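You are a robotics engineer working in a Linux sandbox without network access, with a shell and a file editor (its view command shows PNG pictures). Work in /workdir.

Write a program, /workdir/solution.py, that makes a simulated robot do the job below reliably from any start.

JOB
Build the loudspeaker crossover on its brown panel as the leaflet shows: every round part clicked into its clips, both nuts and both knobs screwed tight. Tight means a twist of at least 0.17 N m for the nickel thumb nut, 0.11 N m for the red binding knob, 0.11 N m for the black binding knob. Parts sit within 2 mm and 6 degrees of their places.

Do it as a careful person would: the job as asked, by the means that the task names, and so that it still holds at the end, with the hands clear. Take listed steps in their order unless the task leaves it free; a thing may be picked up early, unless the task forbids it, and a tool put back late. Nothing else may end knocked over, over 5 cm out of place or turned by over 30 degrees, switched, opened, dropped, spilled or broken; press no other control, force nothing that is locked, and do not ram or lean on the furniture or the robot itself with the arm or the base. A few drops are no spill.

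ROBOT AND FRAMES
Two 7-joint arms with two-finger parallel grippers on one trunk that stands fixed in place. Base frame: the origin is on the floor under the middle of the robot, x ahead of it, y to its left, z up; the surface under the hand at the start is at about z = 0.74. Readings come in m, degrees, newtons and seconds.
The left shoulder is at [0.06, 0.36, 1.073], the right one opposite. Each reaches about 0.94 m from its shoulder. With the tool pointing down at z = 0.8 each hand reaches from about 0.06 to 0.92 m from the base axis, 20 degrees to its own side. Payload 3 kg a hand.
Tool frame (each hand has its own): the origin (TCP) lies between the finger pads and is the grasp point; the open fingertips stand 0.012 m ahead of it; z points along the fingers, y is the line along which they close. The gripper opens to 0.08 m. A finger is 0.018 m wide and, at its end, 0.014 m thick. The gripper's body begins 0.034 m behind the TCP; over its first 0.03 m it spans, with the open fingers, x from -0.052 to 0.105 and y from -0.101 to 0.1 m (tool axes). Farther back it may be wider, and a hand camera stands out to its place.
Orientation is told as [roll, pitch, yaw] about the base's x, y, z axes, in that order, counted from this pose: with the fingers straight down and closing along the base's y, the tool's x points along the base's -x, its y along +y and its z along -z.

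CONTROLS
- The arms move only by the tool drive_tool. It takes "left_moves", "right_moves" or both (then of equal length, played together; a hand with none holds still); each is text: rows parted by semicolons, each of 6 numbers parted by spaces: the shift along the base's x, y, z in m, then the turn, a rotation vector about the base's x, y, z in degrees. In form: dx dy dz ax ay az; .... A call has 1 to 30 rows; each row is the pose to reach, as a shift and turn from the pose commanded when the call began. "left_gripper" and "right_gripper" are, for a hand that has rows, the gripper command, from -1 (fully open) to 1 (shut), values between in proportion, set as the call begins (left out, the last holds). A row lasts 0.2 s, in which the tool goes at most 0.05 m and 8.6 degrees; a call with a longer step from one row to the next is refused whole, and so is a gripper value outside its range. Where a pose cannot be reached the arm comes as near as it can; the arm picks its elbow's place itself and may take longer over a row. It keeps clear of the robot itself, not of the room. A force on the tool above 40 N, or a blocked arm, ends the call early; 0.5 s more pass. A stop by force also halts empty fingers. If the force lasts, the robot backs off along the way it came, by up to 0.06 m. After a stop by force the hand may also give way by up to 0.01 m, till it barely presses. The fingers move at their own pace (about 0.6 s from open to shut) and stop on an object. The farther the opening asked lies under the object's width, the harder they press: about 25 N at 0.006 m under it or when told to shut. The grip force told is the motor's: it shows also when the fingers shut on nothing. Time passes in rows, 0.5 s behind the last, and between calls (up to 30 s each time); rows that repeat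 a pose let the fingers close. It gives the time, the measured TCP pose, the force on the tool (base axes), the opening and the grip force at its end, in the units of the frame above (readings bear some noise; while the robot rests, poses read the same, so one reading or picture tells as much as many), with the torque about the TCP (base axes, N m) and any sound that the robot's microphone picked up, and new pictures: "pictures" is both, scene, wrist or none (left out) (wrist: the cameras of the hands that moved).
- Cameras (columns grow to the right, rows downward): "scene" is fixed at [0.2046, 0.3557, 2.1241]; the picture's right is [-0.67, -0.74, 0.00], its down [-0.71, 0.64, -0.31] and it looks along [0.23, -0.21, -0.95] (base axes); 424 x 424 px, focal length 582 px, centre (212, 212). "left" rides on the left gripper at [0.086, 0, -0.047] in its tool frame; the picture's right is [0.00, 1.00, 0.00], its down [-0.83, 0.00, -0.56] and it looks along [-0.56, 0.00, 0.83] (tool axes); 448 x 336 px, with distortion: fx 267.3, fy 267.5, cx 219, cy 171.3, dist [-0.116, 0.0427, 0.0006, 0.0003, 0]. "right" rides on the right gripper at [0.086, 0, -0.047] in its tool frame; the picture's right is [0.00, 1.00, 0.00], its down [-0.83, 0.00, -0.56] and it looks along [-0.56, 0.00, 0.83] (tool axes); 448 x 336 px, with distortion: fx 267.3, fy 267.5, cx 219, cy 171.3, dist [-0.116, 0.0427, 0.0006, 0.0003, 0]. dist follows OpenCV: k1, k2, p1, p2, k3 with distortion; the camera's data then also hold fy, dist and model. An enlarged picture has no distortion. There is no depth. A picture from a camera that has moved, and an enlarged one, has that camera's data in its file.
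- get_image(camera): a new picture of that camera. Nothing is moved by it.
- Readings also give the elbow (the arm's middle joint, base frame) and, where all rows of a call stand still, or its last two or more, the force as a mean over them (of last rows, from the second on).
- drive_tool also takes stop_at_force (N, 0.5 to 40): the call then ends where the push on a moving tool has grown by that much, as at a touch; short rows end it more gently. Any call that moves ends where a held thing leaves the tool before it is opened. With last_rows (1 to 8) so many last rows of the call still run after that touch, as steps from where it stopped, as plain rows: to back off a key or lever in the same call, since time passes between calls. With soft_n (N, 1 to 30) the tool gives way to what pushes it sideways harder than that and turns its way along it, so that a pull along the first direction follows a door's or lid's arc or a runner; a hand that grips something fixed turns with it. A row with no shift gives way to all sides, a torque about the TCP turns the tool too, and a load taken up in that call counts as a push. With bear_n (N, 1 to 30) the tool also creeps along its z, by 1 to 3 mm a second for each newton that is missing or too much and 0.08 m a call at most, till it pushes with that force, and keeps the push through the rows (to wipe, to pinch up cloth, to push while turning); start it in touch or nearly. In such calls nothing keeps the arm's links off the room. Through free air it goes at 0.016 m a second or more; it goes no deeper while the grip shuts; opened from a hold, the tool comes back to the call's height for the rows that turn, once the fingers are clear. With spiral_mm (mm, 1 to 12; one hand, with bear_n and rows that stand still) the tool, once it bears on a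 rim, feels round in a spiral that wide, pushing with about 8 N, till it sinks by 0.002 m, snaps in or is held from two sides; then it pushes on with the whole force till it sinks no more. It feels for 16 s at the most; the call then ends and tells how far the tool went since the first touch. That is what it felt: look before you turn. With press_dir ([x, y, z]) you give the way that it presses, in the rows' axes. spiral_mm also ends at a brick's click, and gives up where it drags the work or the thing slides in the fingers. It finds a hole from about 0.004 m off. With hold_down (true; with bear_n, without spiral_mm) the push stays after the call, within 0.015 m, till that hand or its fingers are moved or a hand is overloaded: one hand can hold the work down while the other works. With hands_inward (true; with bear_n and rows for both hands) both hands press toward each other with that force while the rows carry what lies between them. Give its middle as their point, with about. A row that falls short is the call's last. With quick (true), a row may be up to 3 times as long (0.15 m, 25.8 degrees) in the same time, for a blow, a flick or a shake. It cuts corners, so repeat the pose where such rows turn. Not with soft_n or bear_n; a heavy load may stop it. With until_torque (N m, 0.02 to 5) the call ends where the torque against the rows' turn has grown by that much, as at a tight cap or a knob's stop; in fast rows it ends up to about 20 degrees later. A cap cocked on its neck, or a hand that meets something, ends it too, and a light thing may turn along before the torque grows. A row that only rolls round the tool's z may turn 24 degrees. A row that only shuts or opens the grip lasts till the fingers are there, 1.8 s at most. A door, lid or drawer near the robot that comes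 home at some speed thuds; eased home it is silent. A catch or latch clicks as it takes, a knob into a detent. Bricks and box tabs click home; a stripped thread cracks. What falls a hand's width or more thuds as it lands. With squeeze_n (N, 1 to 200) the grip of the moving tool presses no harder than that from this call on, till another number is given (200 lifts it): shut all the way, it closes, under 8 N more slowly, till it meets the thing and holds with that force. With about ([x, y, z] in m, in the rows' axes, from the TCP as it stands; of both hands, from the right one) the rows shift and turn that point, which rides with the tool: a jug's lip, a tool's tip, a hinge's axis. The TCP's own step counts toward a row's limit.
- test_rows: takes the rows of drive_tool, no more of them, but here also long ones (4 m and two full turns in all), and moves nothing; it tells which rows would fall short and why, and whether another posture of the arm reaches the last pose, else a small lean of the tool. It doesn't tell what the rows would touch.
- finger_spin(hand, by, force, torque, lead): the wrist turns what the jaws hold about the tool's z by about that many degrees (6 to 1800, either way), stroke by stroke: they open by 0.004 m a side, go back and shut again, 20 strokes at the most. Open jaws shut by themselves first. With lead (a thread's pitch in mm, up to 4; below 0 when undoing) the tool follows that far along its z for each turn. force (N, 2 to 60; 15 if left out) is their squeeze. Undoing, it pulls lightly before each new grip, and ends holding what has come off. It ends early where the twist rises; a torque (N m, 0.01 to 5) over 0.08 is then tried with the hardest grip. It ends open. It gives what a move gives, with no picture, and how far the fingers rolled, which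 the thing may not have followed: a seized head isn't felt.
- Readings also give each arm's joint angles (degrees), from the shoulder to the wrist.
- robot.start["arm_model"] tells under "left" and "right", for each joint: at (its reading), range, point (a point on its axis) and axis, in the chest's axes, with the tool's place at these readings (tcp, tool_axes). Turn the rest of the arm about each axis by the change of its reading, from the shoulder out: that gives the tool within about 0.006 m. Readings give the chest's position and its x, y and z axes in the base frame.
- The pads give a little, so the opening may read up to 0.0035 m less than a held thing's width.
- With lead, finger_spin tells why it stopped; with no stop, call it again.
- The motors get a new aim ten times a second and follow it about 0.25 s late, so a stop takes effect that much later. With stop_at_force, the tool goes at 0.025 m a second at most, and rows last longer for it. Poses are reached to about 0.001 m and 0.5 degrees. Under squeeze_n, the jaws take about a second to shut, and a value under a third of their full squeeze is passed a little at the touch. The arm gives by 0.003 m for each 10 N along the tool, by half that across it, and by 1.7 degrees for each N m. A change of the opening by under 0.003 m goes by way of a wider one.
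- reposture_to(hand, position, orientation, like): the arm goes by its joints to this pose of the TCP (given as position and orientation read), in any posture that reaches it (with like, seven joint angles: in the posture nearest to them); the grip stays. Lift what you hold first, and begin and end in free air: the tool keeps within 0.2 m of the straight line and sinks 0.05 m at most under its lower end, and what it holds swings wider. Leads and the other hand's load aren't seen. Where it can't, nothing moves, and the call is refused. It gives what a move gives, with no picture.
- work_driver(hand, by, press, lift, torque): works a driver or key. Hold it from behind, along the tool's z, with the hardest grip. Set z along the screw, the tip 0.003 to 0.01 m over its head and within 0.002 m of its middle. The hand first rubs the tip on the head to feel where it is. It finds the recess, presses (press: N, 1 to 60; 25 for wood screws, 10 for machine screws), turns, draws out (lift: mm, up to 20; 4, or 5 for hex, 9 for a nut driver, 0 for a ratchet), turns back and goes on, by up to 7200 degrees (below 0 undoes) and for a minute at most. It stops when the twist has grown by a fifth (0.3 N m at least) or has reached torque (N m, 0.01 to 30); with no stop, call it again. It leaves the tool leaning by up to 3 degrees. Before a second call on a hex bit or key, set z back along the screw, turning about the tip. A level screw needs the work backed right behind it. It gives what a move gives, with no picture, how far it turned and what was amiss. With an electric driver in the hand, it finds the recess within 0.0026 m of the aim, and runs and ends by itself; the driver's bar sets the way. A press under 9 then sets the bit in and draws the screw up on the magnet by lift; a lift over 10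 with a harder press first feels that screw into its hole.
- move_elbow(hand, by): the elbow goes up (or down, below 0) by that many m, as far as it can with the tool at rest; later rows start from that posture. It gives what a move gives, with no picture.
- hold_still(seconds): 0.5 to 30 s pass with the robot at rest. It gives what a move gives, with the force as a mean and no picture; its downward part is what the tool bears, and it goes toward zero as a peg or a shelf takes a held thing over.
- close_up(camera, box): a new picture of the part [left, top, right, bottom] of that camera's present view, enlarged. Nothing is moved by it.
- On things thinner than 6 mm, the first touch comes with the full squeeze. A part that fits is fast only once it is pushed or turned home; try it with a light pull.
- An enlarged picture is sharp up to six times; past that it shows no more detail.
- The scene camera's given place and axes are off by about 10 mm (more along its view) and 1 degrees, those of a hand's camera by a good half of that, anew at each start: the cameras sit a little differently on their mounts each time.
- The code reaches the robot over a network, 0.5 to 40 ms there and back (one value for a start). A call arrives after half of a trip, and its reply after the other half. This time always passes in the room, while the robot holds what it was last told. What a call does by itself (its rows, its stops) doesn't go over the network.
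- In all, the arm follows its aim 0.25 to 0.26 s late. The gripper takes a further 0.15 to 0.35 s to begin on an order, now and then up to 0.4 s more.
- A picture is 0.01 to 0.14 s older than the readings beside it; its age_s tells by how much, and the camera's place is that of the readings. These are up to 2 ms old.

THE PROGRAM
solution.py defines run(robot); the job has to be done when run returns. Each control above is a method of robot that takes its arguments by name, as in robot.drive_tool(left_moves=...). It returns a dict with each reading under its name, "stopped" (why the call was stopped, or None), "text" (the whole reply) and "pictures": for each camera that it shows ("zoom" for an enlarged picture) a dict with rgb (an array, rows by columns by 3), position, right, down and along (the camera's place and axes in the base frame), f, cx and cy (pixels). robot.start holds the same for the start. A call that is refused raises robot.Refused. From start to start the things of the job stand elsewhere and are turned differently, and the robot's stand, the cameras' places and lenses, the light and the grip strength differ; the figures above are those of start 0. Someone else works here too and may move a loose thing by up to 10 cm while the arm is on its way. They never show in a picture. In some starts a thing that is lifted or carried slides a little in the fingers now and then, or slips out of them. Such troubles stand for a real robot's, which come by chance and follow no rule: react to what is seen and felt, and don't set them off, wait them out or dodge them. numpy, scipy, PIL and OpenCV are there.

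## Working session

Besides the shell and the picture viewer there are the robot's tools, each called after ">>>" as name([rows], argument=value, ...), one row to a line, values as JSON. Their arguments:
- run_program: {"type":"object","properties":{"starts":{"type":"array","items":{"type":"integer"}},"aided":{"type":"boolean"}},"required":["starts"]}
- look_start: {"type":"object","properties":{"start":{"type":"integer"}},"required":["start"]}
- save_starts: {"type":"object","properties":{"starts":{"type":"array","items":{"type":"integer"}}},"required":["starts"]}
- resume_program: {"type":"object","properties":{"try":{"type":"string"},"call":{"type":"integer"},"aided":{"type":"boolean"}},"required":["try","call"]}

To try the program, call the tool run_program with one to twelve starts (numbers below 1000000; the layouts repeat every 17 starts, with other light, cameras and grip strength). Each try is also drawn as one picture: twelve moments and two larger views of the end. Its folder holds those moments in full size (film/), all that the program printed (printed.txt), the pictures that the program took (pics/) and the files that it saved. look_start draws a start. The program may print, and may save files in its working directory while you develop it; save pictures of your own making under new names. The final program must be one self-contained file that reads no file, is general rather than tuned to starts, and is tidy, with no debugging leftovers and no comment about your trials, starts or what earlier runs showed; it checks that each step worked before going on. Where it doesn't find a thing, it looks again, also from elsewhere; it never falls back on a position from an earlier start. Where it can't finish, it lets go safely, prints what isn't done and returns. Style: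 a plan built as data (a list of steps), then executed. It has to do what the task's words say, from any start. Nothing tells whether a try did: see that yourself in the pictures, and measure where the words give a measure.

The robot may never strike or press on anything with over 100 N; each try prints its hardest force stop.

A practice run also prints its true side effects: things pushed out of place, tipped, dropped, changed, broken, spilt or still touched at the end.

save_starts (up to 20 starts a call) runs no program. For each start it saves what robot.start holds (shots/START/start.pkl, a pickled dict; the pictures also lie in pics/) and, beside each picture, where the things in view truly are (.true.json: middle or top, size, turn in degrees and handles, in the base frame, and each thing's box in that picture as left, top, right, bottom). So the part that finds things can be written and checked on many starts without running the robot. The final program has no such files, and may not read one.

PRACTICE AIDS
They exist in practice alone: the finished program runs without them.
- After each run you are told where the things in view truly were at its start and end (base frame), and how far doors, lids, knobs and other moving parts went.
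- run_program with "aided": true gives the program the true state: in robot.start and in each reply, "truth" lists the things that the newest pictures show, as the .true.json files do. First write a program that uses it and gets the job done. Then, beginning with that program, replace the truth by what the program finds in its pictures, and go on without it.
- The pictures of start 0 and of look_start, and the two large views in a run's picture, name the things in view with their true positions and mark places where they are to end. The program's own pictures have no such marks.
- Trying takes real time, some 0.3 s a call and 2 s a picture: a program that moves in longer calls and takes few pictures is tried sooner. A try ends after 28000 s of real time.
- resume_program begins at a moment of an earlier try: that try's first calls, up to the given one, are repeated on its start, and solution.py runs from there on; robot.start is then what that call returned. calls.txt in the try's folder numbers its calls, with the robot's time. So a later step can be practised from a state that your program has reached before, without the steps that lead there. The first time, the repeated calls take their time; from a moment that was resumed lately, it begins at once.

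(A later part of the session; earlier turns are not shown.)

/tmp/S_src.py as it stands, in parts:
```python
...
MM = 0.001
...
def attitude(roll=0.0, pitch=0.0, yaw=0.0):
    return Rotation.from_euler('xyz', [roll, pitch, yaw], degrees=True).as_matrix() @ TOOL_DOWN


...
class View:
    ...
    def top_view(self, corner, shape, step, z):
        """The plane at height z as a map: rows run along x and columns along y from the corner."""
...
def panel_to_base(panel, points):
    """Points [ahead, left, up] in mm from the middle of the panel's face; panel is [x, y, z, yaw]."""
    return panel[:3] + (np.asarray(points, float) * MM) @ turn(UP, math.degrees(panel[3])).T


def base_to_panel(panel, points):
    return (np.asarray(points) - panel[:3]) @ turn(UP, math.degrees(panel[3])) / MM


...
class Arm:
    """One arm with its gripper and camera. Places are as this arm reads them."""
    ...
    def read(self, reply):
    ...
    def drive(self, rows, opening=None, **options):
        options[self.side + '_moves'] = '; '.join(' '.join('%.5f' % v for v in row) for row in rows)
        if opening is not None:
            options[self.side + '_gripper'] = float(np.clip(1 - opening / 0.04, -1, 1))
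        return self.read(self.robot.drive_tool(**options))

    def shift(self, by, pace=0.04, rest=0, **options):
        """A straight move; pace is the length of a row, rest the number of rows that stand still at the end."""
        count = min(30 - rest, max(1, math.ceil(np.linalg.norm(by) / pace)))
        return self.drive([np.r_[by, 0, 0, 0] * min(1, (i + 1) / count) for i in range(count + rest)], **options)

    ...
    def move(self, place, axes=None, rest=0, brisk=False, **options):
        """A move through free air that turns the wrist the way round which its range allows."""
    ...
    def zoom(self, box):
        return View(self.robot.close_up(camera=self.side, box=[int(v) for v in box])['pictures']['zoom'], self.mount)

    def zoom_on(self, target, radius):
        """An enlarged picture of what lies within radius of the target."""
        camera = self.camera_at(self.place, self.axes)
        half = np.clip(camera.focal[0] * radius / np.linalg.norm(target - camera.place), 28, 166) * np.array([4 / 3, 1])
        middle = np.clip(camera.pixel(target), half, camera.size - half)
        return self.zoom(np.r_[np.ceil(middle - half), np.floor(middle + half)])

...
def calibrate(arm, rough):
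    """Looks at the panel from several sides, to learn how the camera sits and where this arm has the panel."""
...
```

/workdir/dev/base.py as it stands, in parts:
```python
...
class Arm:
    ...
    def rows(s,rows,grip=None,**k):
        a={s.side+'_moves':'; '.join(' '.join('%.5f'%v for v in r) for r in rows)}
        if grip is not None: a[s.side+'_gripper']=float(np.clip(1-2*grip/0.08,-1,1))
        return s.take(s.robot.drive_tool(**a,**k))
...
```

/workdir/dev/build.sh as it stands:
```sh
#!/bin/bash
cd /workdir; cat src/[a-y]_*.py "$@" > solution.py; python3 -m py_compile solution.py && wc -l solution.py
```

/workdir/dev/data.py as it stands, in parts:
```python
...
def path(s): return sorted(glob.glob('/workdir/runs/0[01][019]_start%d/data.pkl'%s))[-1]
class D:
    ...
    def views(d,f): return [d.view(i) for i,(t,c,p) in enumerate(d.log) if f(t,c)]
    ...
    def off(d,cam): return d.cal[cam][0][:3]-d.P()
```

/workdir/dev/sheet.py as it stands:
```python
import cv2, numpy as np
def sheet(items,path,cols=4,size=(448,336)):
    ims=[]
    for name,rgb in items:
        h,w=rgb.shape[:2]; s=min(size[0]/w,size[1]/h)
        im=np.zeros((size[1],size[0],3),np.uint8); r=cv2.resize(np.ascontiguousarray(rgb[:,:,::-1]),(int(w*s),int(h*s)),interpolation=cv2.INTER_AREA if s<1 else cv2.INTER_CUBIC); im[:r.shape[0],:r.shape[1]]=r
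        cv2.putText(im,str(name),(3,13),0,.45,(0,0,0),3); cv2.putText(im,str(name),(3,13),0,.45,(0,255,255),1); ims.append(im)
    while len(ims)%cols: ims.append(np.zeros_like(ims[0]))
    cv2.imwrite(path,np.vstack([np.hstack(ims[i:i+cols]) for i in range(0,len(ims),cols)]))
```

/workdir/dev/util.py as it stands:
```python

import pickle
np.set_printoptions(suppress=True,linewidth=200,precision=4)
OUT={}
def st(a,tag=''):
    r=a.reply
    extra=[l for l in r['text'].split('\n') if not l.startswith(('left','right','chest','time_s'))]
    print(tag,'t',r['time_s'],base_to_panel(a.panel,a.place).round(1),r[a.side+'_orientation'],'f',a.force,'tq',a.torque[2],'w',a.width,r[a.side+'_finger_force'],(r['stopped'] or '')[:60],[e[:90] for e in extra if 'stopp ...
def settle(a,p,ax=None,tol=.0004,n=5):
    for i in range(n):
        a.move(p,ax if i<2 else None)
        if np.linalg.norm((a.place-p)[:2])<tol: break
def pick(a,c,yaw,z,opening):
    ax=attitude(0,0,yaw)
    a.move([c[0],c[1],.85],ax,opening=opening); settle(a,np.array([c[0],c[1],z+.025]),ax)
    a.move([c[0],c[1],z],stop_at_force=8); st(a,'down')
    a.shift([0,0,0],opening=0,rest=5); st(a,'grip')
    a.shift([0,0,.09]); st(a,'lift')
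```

View /workdir/v/a.png

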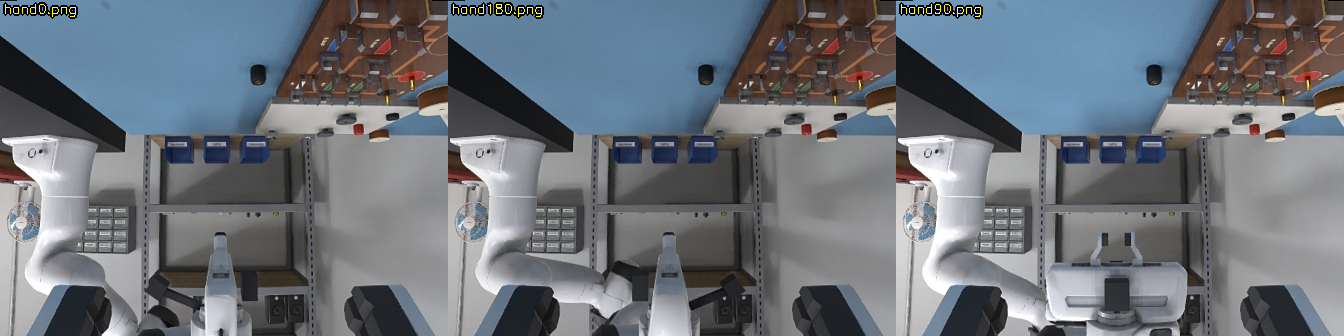

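```bash
cd /workdir
cat > dev/x6.py <<'EOF'
def creep(a,p,ax,step=.004,force=3):
    n=max(1,math.ceil((a.place[2]-p[2])/step)); z0=a.place[2]
    for i in range(n):
        q=np.r_[p[:2],z0+(p[2]-z0)*(i+1)/n]
        r=Rotation.from_matrix(ax@a.axes.T).as_rotvec(degrees=True)
        a.drive([np.r_[q-a.place,r]*k/2 for k in(1,2)],stop_at_force=force)
        if a.reply['stopped']: return True
def run(robot):
    L,R=Arm(robot,'left'),Arm(robot,'right')
    truth=robot.start['truth']
    def T(n,k=0): return [t for t in truth if n in t['name']][k]
    L.move([.35,.5,1.05],attitude(),brisk=True)
    rough=np.array([.61,.09,.754,0]); calibrate(R,rough); off=R.panel[:3]-rough[:3]
    def tr(name):
        r=robot.close_up(camera='right',box=[190,240,250,285])
        return [(t['name'][:9],t['centre'],t['yaw'],t['tilt']) for t in r['truth'] if t['name'].startswith((name,'crossover'))]
    R.move([.44,.02,.86],attitude(),rest=1); truth.append([t for t in robot.get_image(camera='right')['truth'] if 'black bind' in t['name']][0])
    def screw(name,post):
        for k in range(12):
            z=base_to_panel(R.panel,R.place)[2]
            R.drive([[0]*6],opening=R.width+.009) 
            a=R.joints[6]+195; n=math.ceil(a/24)
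            R.drive([[0,0,0,0,0,a*(i+1)/n] for i in range(n)])
            ax=attitude(yaw=R.reply['right_orientation'][2])
            settle(R,panel_to_base(R.panel,[*post,z]),ax,n=2)
            R.drive([[0]*6],opening=0); st(R,'shut')
            R.drive([[0,0,-.001*a/360,0,0,-a] for a in range(20,301,20)],until_torque=.1); st(R,'turn'); print(tr(name))
            if R.reply['stopped']: break
        for k in range(14):
            R.drive([[0,0,0,0,0,-3]]*3); print('step',R.torque[2],R.reply['right_orientation'][2],R.width,tr(name))
    for name,k,h,d,grip,post,seat,top in (('small air',0,20,42,16,(50,8),0,36),('clamp',0,5,32,11,(50,8),20,36),('nickel',0,15,24,17,(50,8),25,36),('black post',0,8,20,14,(56,-106),0,22),('black bind',0,18,18,19,(56,-106),8,22)):
        t=T(name,k); c=np.array(t['centre'])+off; z=c[2]+(grip-h/2)*MM
        ax=attitude(); R.move([c[0],c[1],.86],ax,opening=(d+14)*MM); R.move([c[0],c[1],z+.025],ax); creep(R,np.r_[c[:2],z],ax,.008,6); st(R,name+' down'); print(R.place-c)
        R.drive([[0]*6],opening=0); st(R,'grip'); R.shift([0,0,.08]); st(R,'lift'); OUT[name+'0']=R.zoom([110,170,330,335])
        p=panel_to_base(R.panel,[*post,top+grip+25]); R.move(p+[0,0,.01],ax); R.move(p,ax)
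        creep(R,panel_to_base(R.panel,[*post,top+grip+3]),ax,.006); st(R,'over'); OUT[name+'1']=R.zoom([110,170,330,335])
        hit=creep(R,panel_to_base(R.panel,[*post,seat+grip-2]),ax,.003); st(R,'touch'); print(hit,tr(name)); OUT[name+'2']=R.zoom([110,170,330,335])
        if name in('nickel','black bind'): screw(name,post)
        R.drive([[0]*6],opening=R.width+.009); R.shift([0,0,.06]); OUT[name+'3']=R.zoom_on(panel_to_base(R.panel,[*post,seat+h/2]),.035); print(tr(name))
    pickle.dump({k:v.__dict__ for k,v in OUT.items()},open('views.pkl','wb'))
    print('.'*2000)
EOF
dev/build.sh dev/util.py dev/x6.py
```

```text
450 solution.py
```

>>> run_program(starts=[13], aided=true)

```text
start 13: the program crashed; ended at 18 s after 41 calls; force stops 0; side effects: none; picture: runs/014_start13/film.png
truly, at the start (base frame, m): large air coil middle [0.764, -0.041, 0.753], turned 150.0 degrees; clamp disc middle [0.657, -0.113, 0.762], turned -90.0 degrees; small air coil middle [0.803, -0.255, 0.75], turned -31.0 degrees; clamp disc middle [0.657, -0.201, 0.762], turned -90.0 degrees; red post collar middle [0.757, 0.025, 0.744], turned -85.0 degrees; black post collar middle [0.735, -0.107, 0.756], turned -33.0 degrees; green power resistor middle [0.738, 0.278, 0.759], turned 138.0 degrees; blue film capacitor middle [0.794, 0.194, 0.748], turned -176.0 degrees; white speaker fuse middle [0.762, 0.347, 0.759], turned 66.0 degrees; yellow film capacitor middle [0.521, 0.46, 0.753], turned 26.0 degrees; red tweeter capacitor middle [0.629, 0.453, 0.75], turned 95.0 degrees; green power resistor middle [0.725, 0.456, 0.747], turned -149.0 degrees; iron-cored coil middle [0.545, 0.371, 0.764], turned -4.0 degrees; nickel thumb nut middle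 [0.648, -0.267, 0.747], turned 82.0 degrees; nickel thumb nut middle [0.554, -0.218, 0.759], turned -113.0 degrees; red binding knob middle [0.709, -0.17, 0.761], turned 127.0 degrees
truly, at the end (base frame, m): large air coil middle [0.764, -0.041, 0.753], turned 150.0 degrees; clamp disc middle [0.657, -0.113, 0.762], turned -90.0 degrees; small air coil middle [0.803, -0.255, 0.75], turned -31.0 degrees; clamp disc middle [0.657, -0.201, 0.762], turned -90.0 degrees; red post collar middle [0.757, 0.025, 0.744], turned -85.0 degrees; black post collar middle [0.735, -0.107, 0.756], turned -33.0 degrees; green power resistor middle [0.738, 0.278, 0.759], turned 138.0 degrees; blue film capacitor middle [0.794, 0.194, 0.748], turned -176.0 degrees; white speaker fuse middle [0.762, 0.347, 0.759], turned 66.0 degrees; yellow film capacitor middle [0.521, 0.46, 0.753], turned 26.0 degrees; red tweeter capacitor middle [0.629, 0.453, 0.75], turned 95.0 degrees; green power resistor middle [0.725, 0.456, 0.747], turned -149.0 degrees; iron-cored coil middle [0.545, 0.371, 0.764], turned -4.0 degrees; nickel thumb nut middle [0.648, -0.267, 0.747], turned 82.0 degrees; nickel thumb nut middle [0.554, -0.218, 0.759], turned -113.0 degrees; red binding knob middle [0.709, -0.17, 0.761], turned 127.0 degrees
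right 265 [611.5  90.  753.9   0.3  -1.8  -0.5   1.6   1.7  -2.2  -5.1] 2348 0.95
Traceback (most recent call last):
  File "solution.py", line 426, in run
    R.move([.44,.02,.86],attitude(),rest=1); truth.append([t for t in robot.get_image(camera='right')['truth'] if 'black bind' in t['name']][0])
                                                          ~~~~~~~~~~~~~~~~~~~~~~~~~~~~~~~~~~~~~~~~~~~~~~~~~~~~~~~~~~~~~~~~~~~~~~~~~~~~~~~~~~^^^
IndexError: list index out of range
```

```bash
cd /workdir && cat > /tmp/a.py <<'EOF'
import sys; sys.path.insert(0,'/workdir/dev')
from data import *
d=D(13)
for v in d.views(lambda t,c: isinstance(t,str) and t.startswith('survey') and c=='right'):
    corner=np.array([.47,-.02]); im,seen=v.top_view(corner,(140,140),.0005,.749)
    m=(im.max(2)<60)&seen
    if seen.mean()>.99 and m.sum()>50: print(v.tag,corner+np.argwhere(m).mean(0)*.0005-d.off('right')[:2],m.sum())
EOF
python3 /tmp/a.py
```

```text
survey0 [0.5121 0.0143] 2742
survey0 [0.5127 0.0142] 3522
```

```bash
cd /workdir && python3 - <<'EOF'
s=open('dev/x6.py').read()
import re
a=s.index("    R.move([.44,.02,.86]"); b=s.index("\n",a)
s=s[:a]+"    truth.append(dict(name='black binding knob',centre=[.5125,.0143,.749]))"+s[b:]
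open('dev/x6.py','w').write(s)
EOF
dev/build.sh dev/util.py dev/x6.py
```

```text
450 solution.py
```

>>> run_program(starts=[13], aided=true)

```text
start 13: the program ran to its end; ended at 363 s after 367 calls; force stops 0; side effects: none; picture: runs/015_start13/film.png
truly, at the start (base frame, m): large air coil middle [0.764, -0.041, 0.753], turned 150.0 degrees; clamp disc middle [0.657, -0.113, 0.762], turned -90.0 degrees; small air coil middle [0.803, -0.255, 0.75], turned -31.0 degrees; clamp disc middle [0.657, -0.201, 0.762], turned -90.0 degrees; red post collar middle [0.757, 0.025, 0.744], turned -85.0 degrees; black post collar middle [0.735, -0.107, 0.756], turned -33.0 degrees; green power resistor middle [0.738, 0.278, 0.759], turned 138.0 degrees; blue film capacitor middle [0.794, 0.194, 0.748], turned -176.0 degrees; white speaker fuse middle [0.762, 0.347, 0.759], turned 66.0 degrees; yellow film capacitor middle [0.521, 0.46, 0.753], turned 26.0 degrees; red tweeter capacitor middle [0.629, 0.453, 0.75], turned 95.0 degrees; green power resistor middle [0.725, 0.456, 0.747], turned -149.0 degrees; iron-cored coil middle [0.545, 0.371, 0.764], turned -4.0 degrees; nickel thumb nut middle [0.648, -0.267, 0.747], turned 82.0 degrees; nickel thumb nut middle [0.554, -0.218, 0.759], turned -113.0 degrees; red binding knob middle [0.709, -0.17, 0.761], turned 127.0 degrees
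truly, at the end (base frame, m): large air coil middle [0.764, -0.041, 0.753], turned 150.0 degrees; clamp disc middle [0.661, 0.098, 0.776], turned -90.0 degrees; small air coil middle [0.661, 0.098, 0.764], turned -34.0 degrees; clamp disc middle [0.657, -0.201, 0.762], turned -90.0 degrees; red post collar middle [0.757, 0.025, 0.744], turned -85.0 degrees; black post collar middle [0.668, -0.016, 0.758], turned -34.0 degrees; green power resistor middle [0.738, 0.278, 0.759], turned 138.0 degrees; blue film capacitor middle [0.794, 0.194, 0.748], turned -176.0 degrees; white speaker fuse middle [0.762, 0.347, 0.759], turned 66.0 degrees; yellow film capacitor middle [0.521, 0.46, 0.753], turned 26.0 degrees; red tweeter capacitor middle [0.629, 0.453, 0.75], turned 95.0 degrees; green power resistor middle [0.725, 0.456, 0.747], turned -149.0 degrees; iron-cored coil middle [0.545, 0.371, 0.764], turned -4.0 degrees; nickel thumb nut middle [0.662, 0.098, 0.786], turned 50.0 degrees; nickel thumb nut middle [0.554, -0.218, 0.759], turned -113.0 degrees; red binding knob middle [0.709, -0.17, 0.761], turned 127.0 degrees
8.6] [0.2, 0.2, -141.6] f [ 0.1 -0.4  1.2] tq 0.01 w 0.0 22.4  []
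turn t 343.9 [  57.1 -105.3   29.4] [0.0, 0.0, -81.7] f [ 0.7 -0.4 -0.3] tq 0.0 w 0.0 22.8  []
[]
step -0.03 -84.2 0.0 []
step 0.0 -87.5 0.0 []
step 0.0 -90.3 0.0 []
step 0.0 -93.2 0.0 []
step -0.02 -96.3 0.0 []
step -0.02 -99.5 0.0 []
step 0.02 -102.4 0.0 []
step -0.01 -105.3 0.0 []
step -0.02 -108.2 0.0 []
step -0.03 -111.6 0.0 []
step -0.01 -114.1 0.0 []
step 0.0 -117.3 0.0 []
step 0.01 -120.1 0.0 []
step 0.0 -122.6 0.0 []
[]
...............................................................................................................................................................................................................................................................................................................................................................................................................................................................................................................................................................................................................................................................................................................................................................................................................................................................................................................................................................................................................................................................................................................................................................................................................................................................................................................................................................................................................................................................................................................................................................................................................................................................................................................................................................................................................................................................................................................................................................................................................................................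.................................
```

```bash
cd /workdir && grep -v '^\.\.\.' runs/015_start13/printed.txt | cut -c1-170 | head -84; cat > /tmp/a.py <<'EOF'
import sys,pickle; sys.path.insert(0,'/workdir/dev')
from sheet import sheet
V=pickle.load(open('/workdir/runs/015_start13/views.pkl','rb'))
sheet([(k,v['rgb']) for k,v in V.items()],'/workdir/v/a.png',cols=4,size=(360,270))
EOF
python3 /tmp/a.py
```

```text
right 265 [611.4  89.9 753.9  -2.8  -1.7  -0.7   1.7   1.2  -3.4  -2.3] 2343 0.9
small air down t 22.7 [ 194.3 -343.2    3. ] [0.0, 0.1, 0.1] f [-0.8 -0.5  1. ] tq 0.0 w 0.0559 0.1  []
[0.0003 0.0013 0.007 ]
grip t 24.3 [ 194.3 -343.4    3. ] [-0.1, 0.1, 0.1] f [0.2 0.1 0.1] tq 0.01 w 0.0418 29.1  []
lift t 25.2 [ 190.7 -341.8   80.6] [-0.1, 0.3, 0.1] f [ 0.4  0.  -1.8] tq 0.0 w 0.0418 28.4  []
over t 32.2 [50.7  8.  53.2] [-0.2, 0.0, 0.3] f [ 0.8  0.2 -1.2] tq -0.03 w 0.0416 28.3  []
touch t 40.7 [49.5  8.  30.1] [-0.3, 0.3, 0.1] f [ 0.3 -0.2 -0.4] tq -0.03 w 0.0416 28.8 stopped in row 2 (right hand): the force on the tool changed []
True [('small air', [0.659, 0.098, 0.777], -34.0, 0)]
[('small air', [0.66, 0.098, 0.764], -34.0, 0)]
clamp down t 48.2 [  47.3 -202.1   16. ] [-0.3, 0.1, -0.1] f [-0.7  0.1 -0.3] tq 0.0 w 0.0454 0.1  []
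[-0.0003  0.0008  0.008 ]
grip t 50.0 [  47.4 -202.1   16.1] [-0.3, 0.0, 0.3] f [ 0.5  0.4 -0.2] tq -0.04 w 0.0311 29.4  []
lift t 50.9 [  46.2 -202.8   94.3] [-0.3, 0.1, 0.3] f [ 0.2 -0.2 -0.3] tq -0.01 w 0.0311 28.9  []
over t 56.8 [49.6  7.6 49.9] [0.0, 0.1, -0.3] f [ 0.9 -0.9 -1. ] tq 0.02 w 0.0311 29.1  []
touch t 63.4 [49.9  8.1 32.6] [0.0, 0.2, 0.0] f [ 0.1 -0.2 -0.1] tq 0.0 w 0.0311 28.9 stopped in row 2 (right hand): the force on the tool changed []
True [('clamp dis', [0.66, 0.098, 0.779], -90.0, 1), ('clamp dis', [0.657, -0.201, 0.762], -90.0, 0)]
[('clamp dis', [0.66, 0.098, 0.776], -90.0, 0), ('clamp dis', [0.657, -0.201, 0.762], -90.0, 0)]
nickel down t 72.6 [  39.  -356.7   10.3] [0.2, 0.1, -0.1] f [ 0.3 -0.3  0.2] tq -0.04 w 0.0381 0.0 stopped in row 2 (right hand): the force on the tool changed []
[0.     0.0002 0.0173]
grip t 73.9 [  39.  -356.5   10.4] [0.2, 0.1, -0.1] f [ 0.3 -0.4  0.9] tq -0.01 w 0.0227 28.8  []
lift t 74.8 [  40.2 -356.3   90.3] [0.2, 0.1, -0.2] f [ 1.   0.4 -1.1] tq -0.01 w 0.0227 29.0  []
over t 81.5 [48.3  7.7 57.3] [-0.1, -0.2, -0.3] f [ 0.4  1.3 -0.3] tq 0.03 w 0.0223 29.0  []
touch t 82.5 [49.   7.1 56. ] [0.0, -0.1, -0.3] f [ 0.4  1.2 -1.9] tq 0.0 w 0.0222 29.2 stopped in row 2 (right hand): the force on the tool changed []
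True [('nickel th', [0.66, 0.097, 0.792], 76.0, 0), ('nickel th', [0.554, -0.218, 0.759], -113.0, 0)]
shut t 88.7 [49.5  9.  56.2] [-0.3, -0.2, -124.0] f [-0.5 -0.4  0.3] tq 0.0 w 0.0224 28.8  []
turn t 92.2 [48.1  9.1 54.8] [-0.3, 0.1, -64.0] f [-1.7 -0.1  0.1] tq 0.0 w 0.0223 29.1  []
[('nickel th', [0.66, 0.097, 0.792], 132.0, 0), ('nickel th', [0.554, -0.218, 0.759], -113.0, 0)]
shut t 98.4 [49.5  8.2 54.9] [0.0, -0.1, -130.8] f [-0.9 -0.1  1.1] tq 0.0 w 0.0224 28.9  []
turn t 101.9 [49.   7.9 54. ] [-0.4, 0.1, -70.8] f [-3.4 -1.9  0.1] tq 0.0 w 0.0224 29.0  []
[('nickel th', [0.661, 0.097, 0.791], -173.0, 0), ('nickel th', [0.554, -0.218, 0.759], -113.0, 0)]
shut t 109.4 [50.2  8.3 53.6] [0.2, 0.1, -130.3] f [-0.4  1.2  0.5] tq -0.02 w 0.0223 29.5  []
turn t 112.9 [49.3  8.8 52.7] [0.2, 0.2, -70.5] f [-0.7  0.6  0.2] tq -0.05 w 0.0223 29.1  []
[('nickel th', [0.661, 0.097, 0.79], -114.0, 0), ('nickel th', [0.554, -0.218, 0.759], -113.0, 0)]
shut t 119.3 [49.9  7.8 51.8] [-0.1, -0.1, -131.5] f [ 1.1 -0.5  0.1] tq 0.01 w 0.0224 28.5  []
turn t 122.8 [49.6  7.4 51. ] [0.0, 0.1, -71.8] f [-1.  -2.6 -0.5] tq 0.0 w 0.0224 28.8  []
[('nickel th', [0.661, 0.097, 0.789], -54.0, 0), ('nickel th', [0.554, -0.218, 0.759], -113.0, 0)]
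shut t 129.5 [50.6  8.3 50.8] [0.1, 0.1, -131.0] f [-1.4  1.7  0.4] tq 0.03 w 0.0224 28.6  []
turn t 133.1 [50.9  8.5 50. ] [0.0, 0.2, -71.2] f [ 1.5  3.4 -0.4] tq 0.02 w 0.0224 29.3  []
[('nickel th', [0.663, 0.097, 0.788], 5.0, 0), ('nickel th', [0.554, -0.218, 0.759], -113.0, 0)]
shut t 140.1 [50.9  7.4 49.9] [0.1, -0.3, -131.2] f [ 1.  -0.8  0.8] tq 0.0 w 0.0228 28.6  []
turn t 143.6 [50.7  7.6 49. ] [0.3, -0.3, -71.2] f [ 1.1 -2.1  3.9] tq -0.02 w 0.0228 29.2  []
[('nickel th', [0.662, 0.097, 0.787], 65.0, 0), ('nickel th', [0.554, -0.218, 0.759], -113.0, 0)]
shut t 149.7 [50.   7.2 49.6] [-0.2, 0.0, -131.0] f [ 1.3 -0.4  1. ] tq -0.02 w 0.0224 29.0  []
turn t 153.2 [50.8  7.2 48.6] [0.0, -0.2, -71.2] f [ 2.1 -1.9  0.5] tq -0.03 w 0.0224 28.7  []
[('nickel th', [0.662, 0.098, 0.787], 125.0, 0), ('nickel th', [0.554, -0.218, 0.759], -113.0, 0)]
shut t 159.3 [50.1  8.1 48.6] [-0.1, 0.0, -130.4] f [ 0.4 -1.9  0.2] tq -0.02 w 0.0226 28.6  []
turn t 160.6 [50.1  8.3 48.4] [-0.1, 0.0, 178.3] f [ 0.3  1.2 -0.3] tq 0.03 w 0.0226 29.2 stopped in row 4 (right hand): the torque grew by the amount []
[('nickel th', [0.662, 0.098, 0.786], 73.0, 0), ('nickel th', [0.554, -0.218, 0.759], -113.0, 0)]
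step 0.06 175.3 0.0226 [('nickel th', [0.662, 0.098, 0.786], 70.0, 0), ('nickel th', [0.554, -0.218, 0.759], -113.0, 0)]
step 0.03 172.2 0.0226 [('nickel th', [0.662, 0.098, 0.786], 67.0, 0), ('nickel th', [0.554, -0.218, 0.759], -113.0, 0)]
step 0.09 169.3 0.0226 [('nickel th', [0.662, 0.098, 0.786], 64.0, 0), ('nickel th', [0.554, -0.218, 0.759], -113.0, 0)]
step 0.09 166.5 0.0226 [('nickel th', [0.662, 0.098, 0.786], 62.0, 0), ('nickel th', [0.554, -0.218, 0.759], -113.0, 0)]
step 0.15 163.4 0.0226 [('nickel th', [0.662, 0.098, 0.786], 60.0, 0), ('nickel th', [0.554, -0.218, 0.759], -113.0, 0)]
step 0.09 160.5 0.0226 [('nickel th', [0.662, 0.098, 0.786], 58.0, 0), ('nickel th', [0.554, -0.218, 0.759], -113.0, 0)]
step 0.1 157.4 0.0227 [('nickel th', [0.662, 0.098, 0.786], 55.0, 0), ('nickel th', [0.554, -0.218, 0.759], -113.0, 0)]
step 0.2 154.5 0.0227 [('nickel th', [0.662, 0.098, 0.786], 53.0, 0), ('nickel th', [0.554, -0.218, 0.759], -113.0, 0)]
step 0.15 151.6 0.0225 [('nickel th', [0.662, 0.098, 0.786], 51.0, 0), ('nickel th', [0.554, -0.218, 0.759], -113.0, 0)]
step 0.23 148.5 0.0225 [('nickel th', [0.662, 0.098, 0.786], 51.0, 0), ('nickel th', [0.554, -0.218, 0.759], -113.0, 0)]
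step 0.12 145.4 0.0226 [('nickel th', [0.662, 0.098, 0.786], 50.0, 0), ('nickel th', [0.554, -0.218, 0.759], -113.0, 0)]
step 0.11 142.3 0.0227 [('nickel th', [0.662, 0.098, 0.786], 50.0, 0), ('nickel th', [0.554, -0.218, 0.759], -113.0, 0)]
step 0.16 139.5 0.0227 [('nickel th', [0.662, 0.098, 0.786], 50.0, 0), ('nickel th', [0.554, -0.218, 0.759], -113.0, 0)]
step 0.08 136.1 0.0227 [('nickel th', [0.662, 0.098, 0.786], 50.0, 0), ('nickel th', [0.554, -0.218, 0.759], -113.0, 0)]
[('nickel th', [0.662, 0.098, 0.786], 50.0, 0), ('nickel th', [0.554, -0.218, 0.759], -113.0, 0)]
black post down t 187.3 [ 125.1 -196.8   12.8] [-0.2, 0.1, -0.4] f [ 0.2 -0.4 -0.2] tq 0.02 w 0.0334 0.0  []
[-0.0004 -0.0002  0.0108]
grip t 188.6 [ 125.1 -196.7   12.8] [-0.3, -0.4, -0.4] f [ 0.7 -0.4  0.5] tq 0.02 w 0.0189 28.3  []
lift t 189.5 [ 125.6 -195.6   93.1] [-0.4, -0.3, -0.4] f [ 0.   1.1 -0.4] tq 0.02 w 0.0189 29.0  []
over t 195.0 [  55.8 -105.7   38.5] [0.2, -0.4, 0.0] f [-0.2 -0.6 -0.7] tq 0.01 w 0.0189 29.4  []
touch t 198.9 [  56.4 -106.2   28.6] [-0.1, 0.1, -0.1] f [2.8 0.1 0.3] tq 0.0 w 0.0189 29.0 stopped in row 2 (right hand): the force on the tool changed []
True [('black pos', [0.667, -0.017, 0.772], -33.0, 0)]
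[('black pos', [0.668, -0.016, 0.758], -34.0, 0)]
black bind down t 206.8 [-96.3 -76.7   4.7] [-0.2, -0.3, 0.0] f [0.3 0.2 0.4] tq -0.02 w 0.0319 0.0  []
[ 0.001  -0.0007  0.0097]
grip t 207.9 [-96.3 -76.7   4.7] [-0.2, -0.3, 0.0] f [-0.7  0.6 -0.1] tq -0.01 w 0.0001 22.6  []
lift t 209.0 [-98.7 -76.   81.2] [-0.2, -0.4, 0.0] f [ 0.2  0.  -0.3] tq -0.01 w 0.0001 22.6  []
over t 215.0 [  54.1 -105.    43.7] [-0.1, -0.2, 0.0] f [-0.5 -0.2 -0.1] tq -0.01 w 0.0001 22.9  []
touch t 220.7 [  55.7 -106.6   28.8] [0.0, -0.2, 0.0] f [-0.3 -0.3 -1.6] tq -0.02 w 0.0001 22.9 stopped in row 2 (right hand): the force on the tool changed []
True []
shut t 226.7 [  56.2 -105.3   28.9] [0.4, 0.1, -131.8] f [-0.3  0.5 -0.2] tq 0.0 w 0.0 22.7  []
turn t 230.2 [  56.1 -105.5   28.6] [-0.1, 0.1, -72.4] f [-0.6 -0.7 -0.3] tq 0.0 w 0.0 22.4  []
[]
shut t 236.8 [  54.7 -106.4   28.7] [0.0, 0.1, -140.8] f [ 0.1 -0.3  0.1] tq -0.01 w 0.0 23.3  []
turn t 240.3 [  55.1 -106.3   28.7] [0.0, 0.1, -81.3] f [-0.9  0.1  7. ] tq -0.02 w 0.0 22.7  []
[]
```

View /workdir/v/a.png

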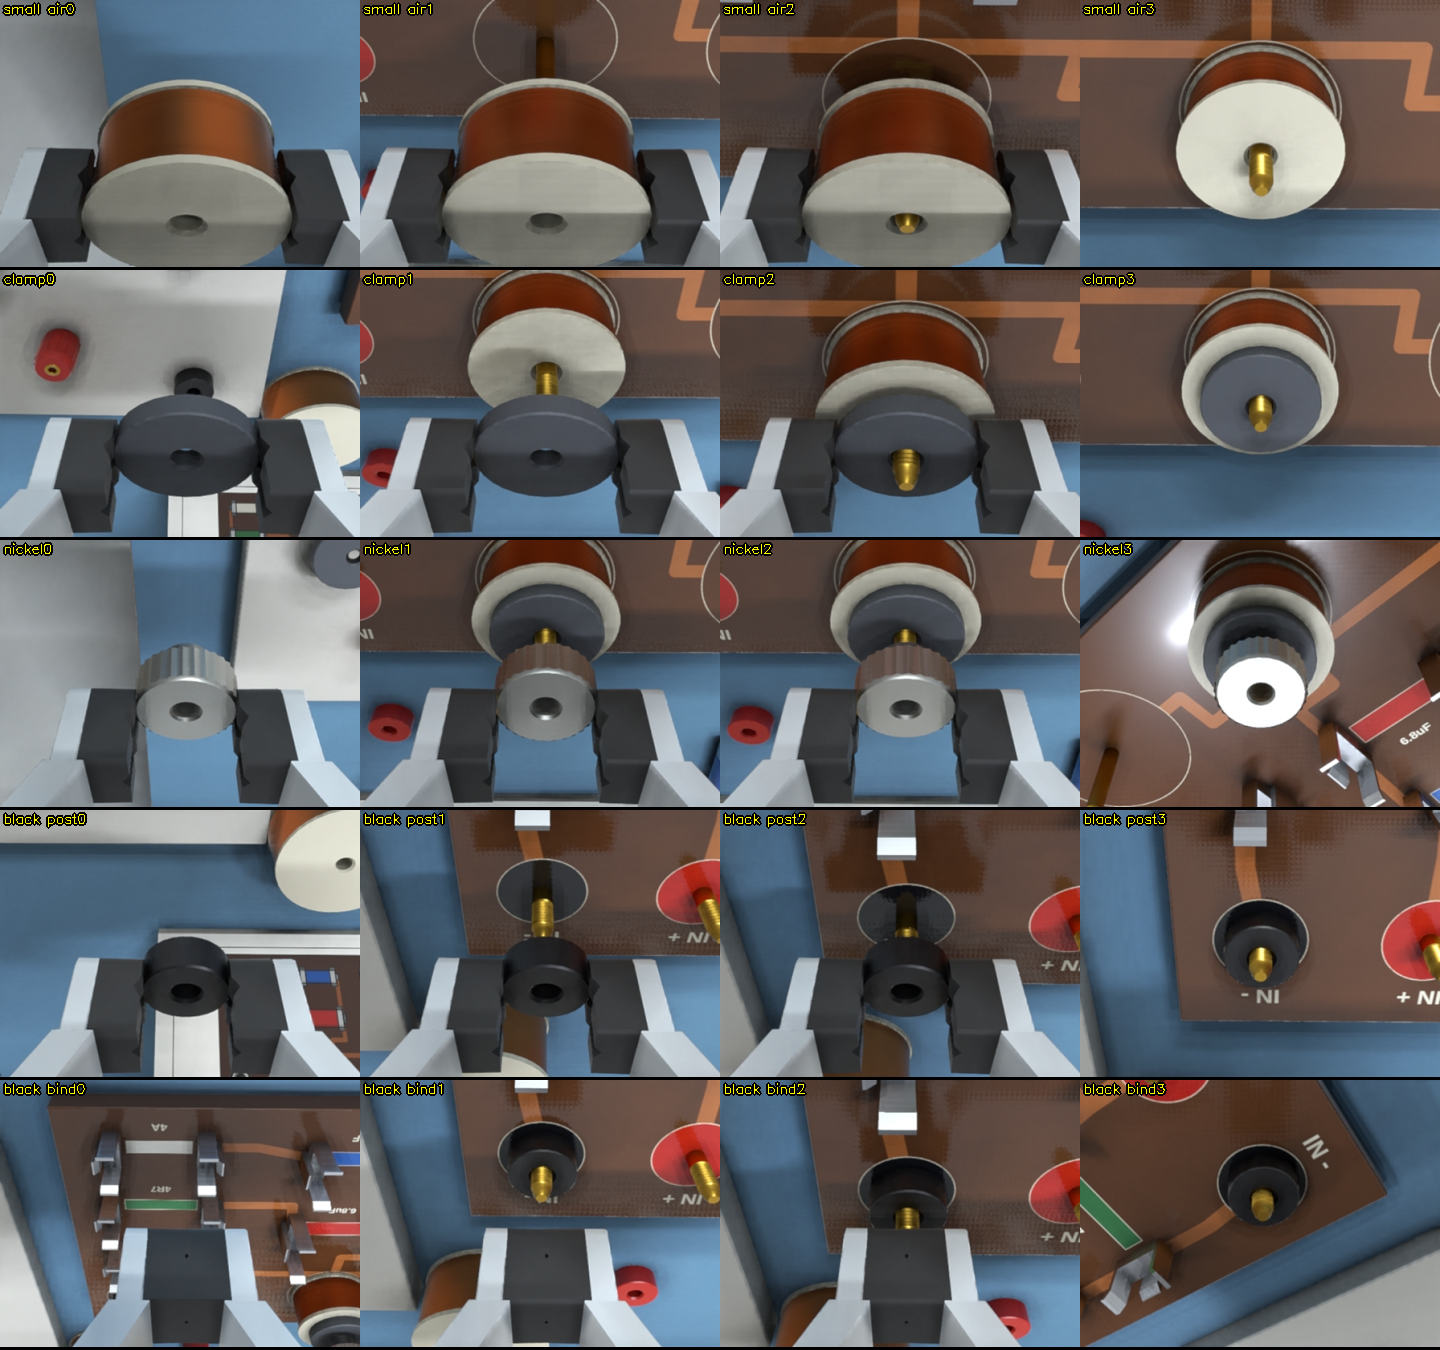

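```bash
cd /workdir
grep -n " 160.6 s\| 159.3 s" runs/015_start13/calls.txt; cat > /tmp/a.py <<'EOF'
import sys; sys.path.insert(0,'/workdir/dev')
from data import *
d=D(2)
vs=d.views(lambda t,c: not isinstance(t,str))
items=[(v.tag[1][0][:12],v.rgb[40:-40,70:-70]) for v in vs[1::2]]
for v in vs:
    if 'iron' in v.tag[1][0]: items.append((str(v.tag[1][1]),v.rgb))
print(vs[0].rgb.shape,vs[0].focal,vs[0].centre)
sheet(items[:20],'v/a.png',cols=5,size=(330,275))
vs=d.views(lambda t,c: t=='survey0' and c=='right')
for v in vs: print(v.rgb.shape,v.focal,v.centre,v.axes[:,2])
EOF
python3 /tmp/a.py
```

```text
167:167 159.3 s drive_tool
168:168 160.6 s drive_tool
169:169 160.6 s close_up
(333, 448, 3) [615.8 615.8] [213.7 218.1]
(336, 448, 3) [267.3 267.5] [218.5 170.8] [ 0.5682  0.0032 -0.8229]
(333, 448, 3) [554. 554.] [423.7 384.8] [ 0.5675  0.0032 -0.8233]
(333, 448, 3) [553. 553.] [  1.6 384.1] [ 0.5672  0.0032 -0.8236]
(333, 448, 3) [564.5 564.5] [424.  123.8] [ 0.5671  0.0032 -0.8236]
(333, 448, 3) [561.9 561.9] [  1.5 123.9] [ 0.5671  0.0032 -0.8236]
```

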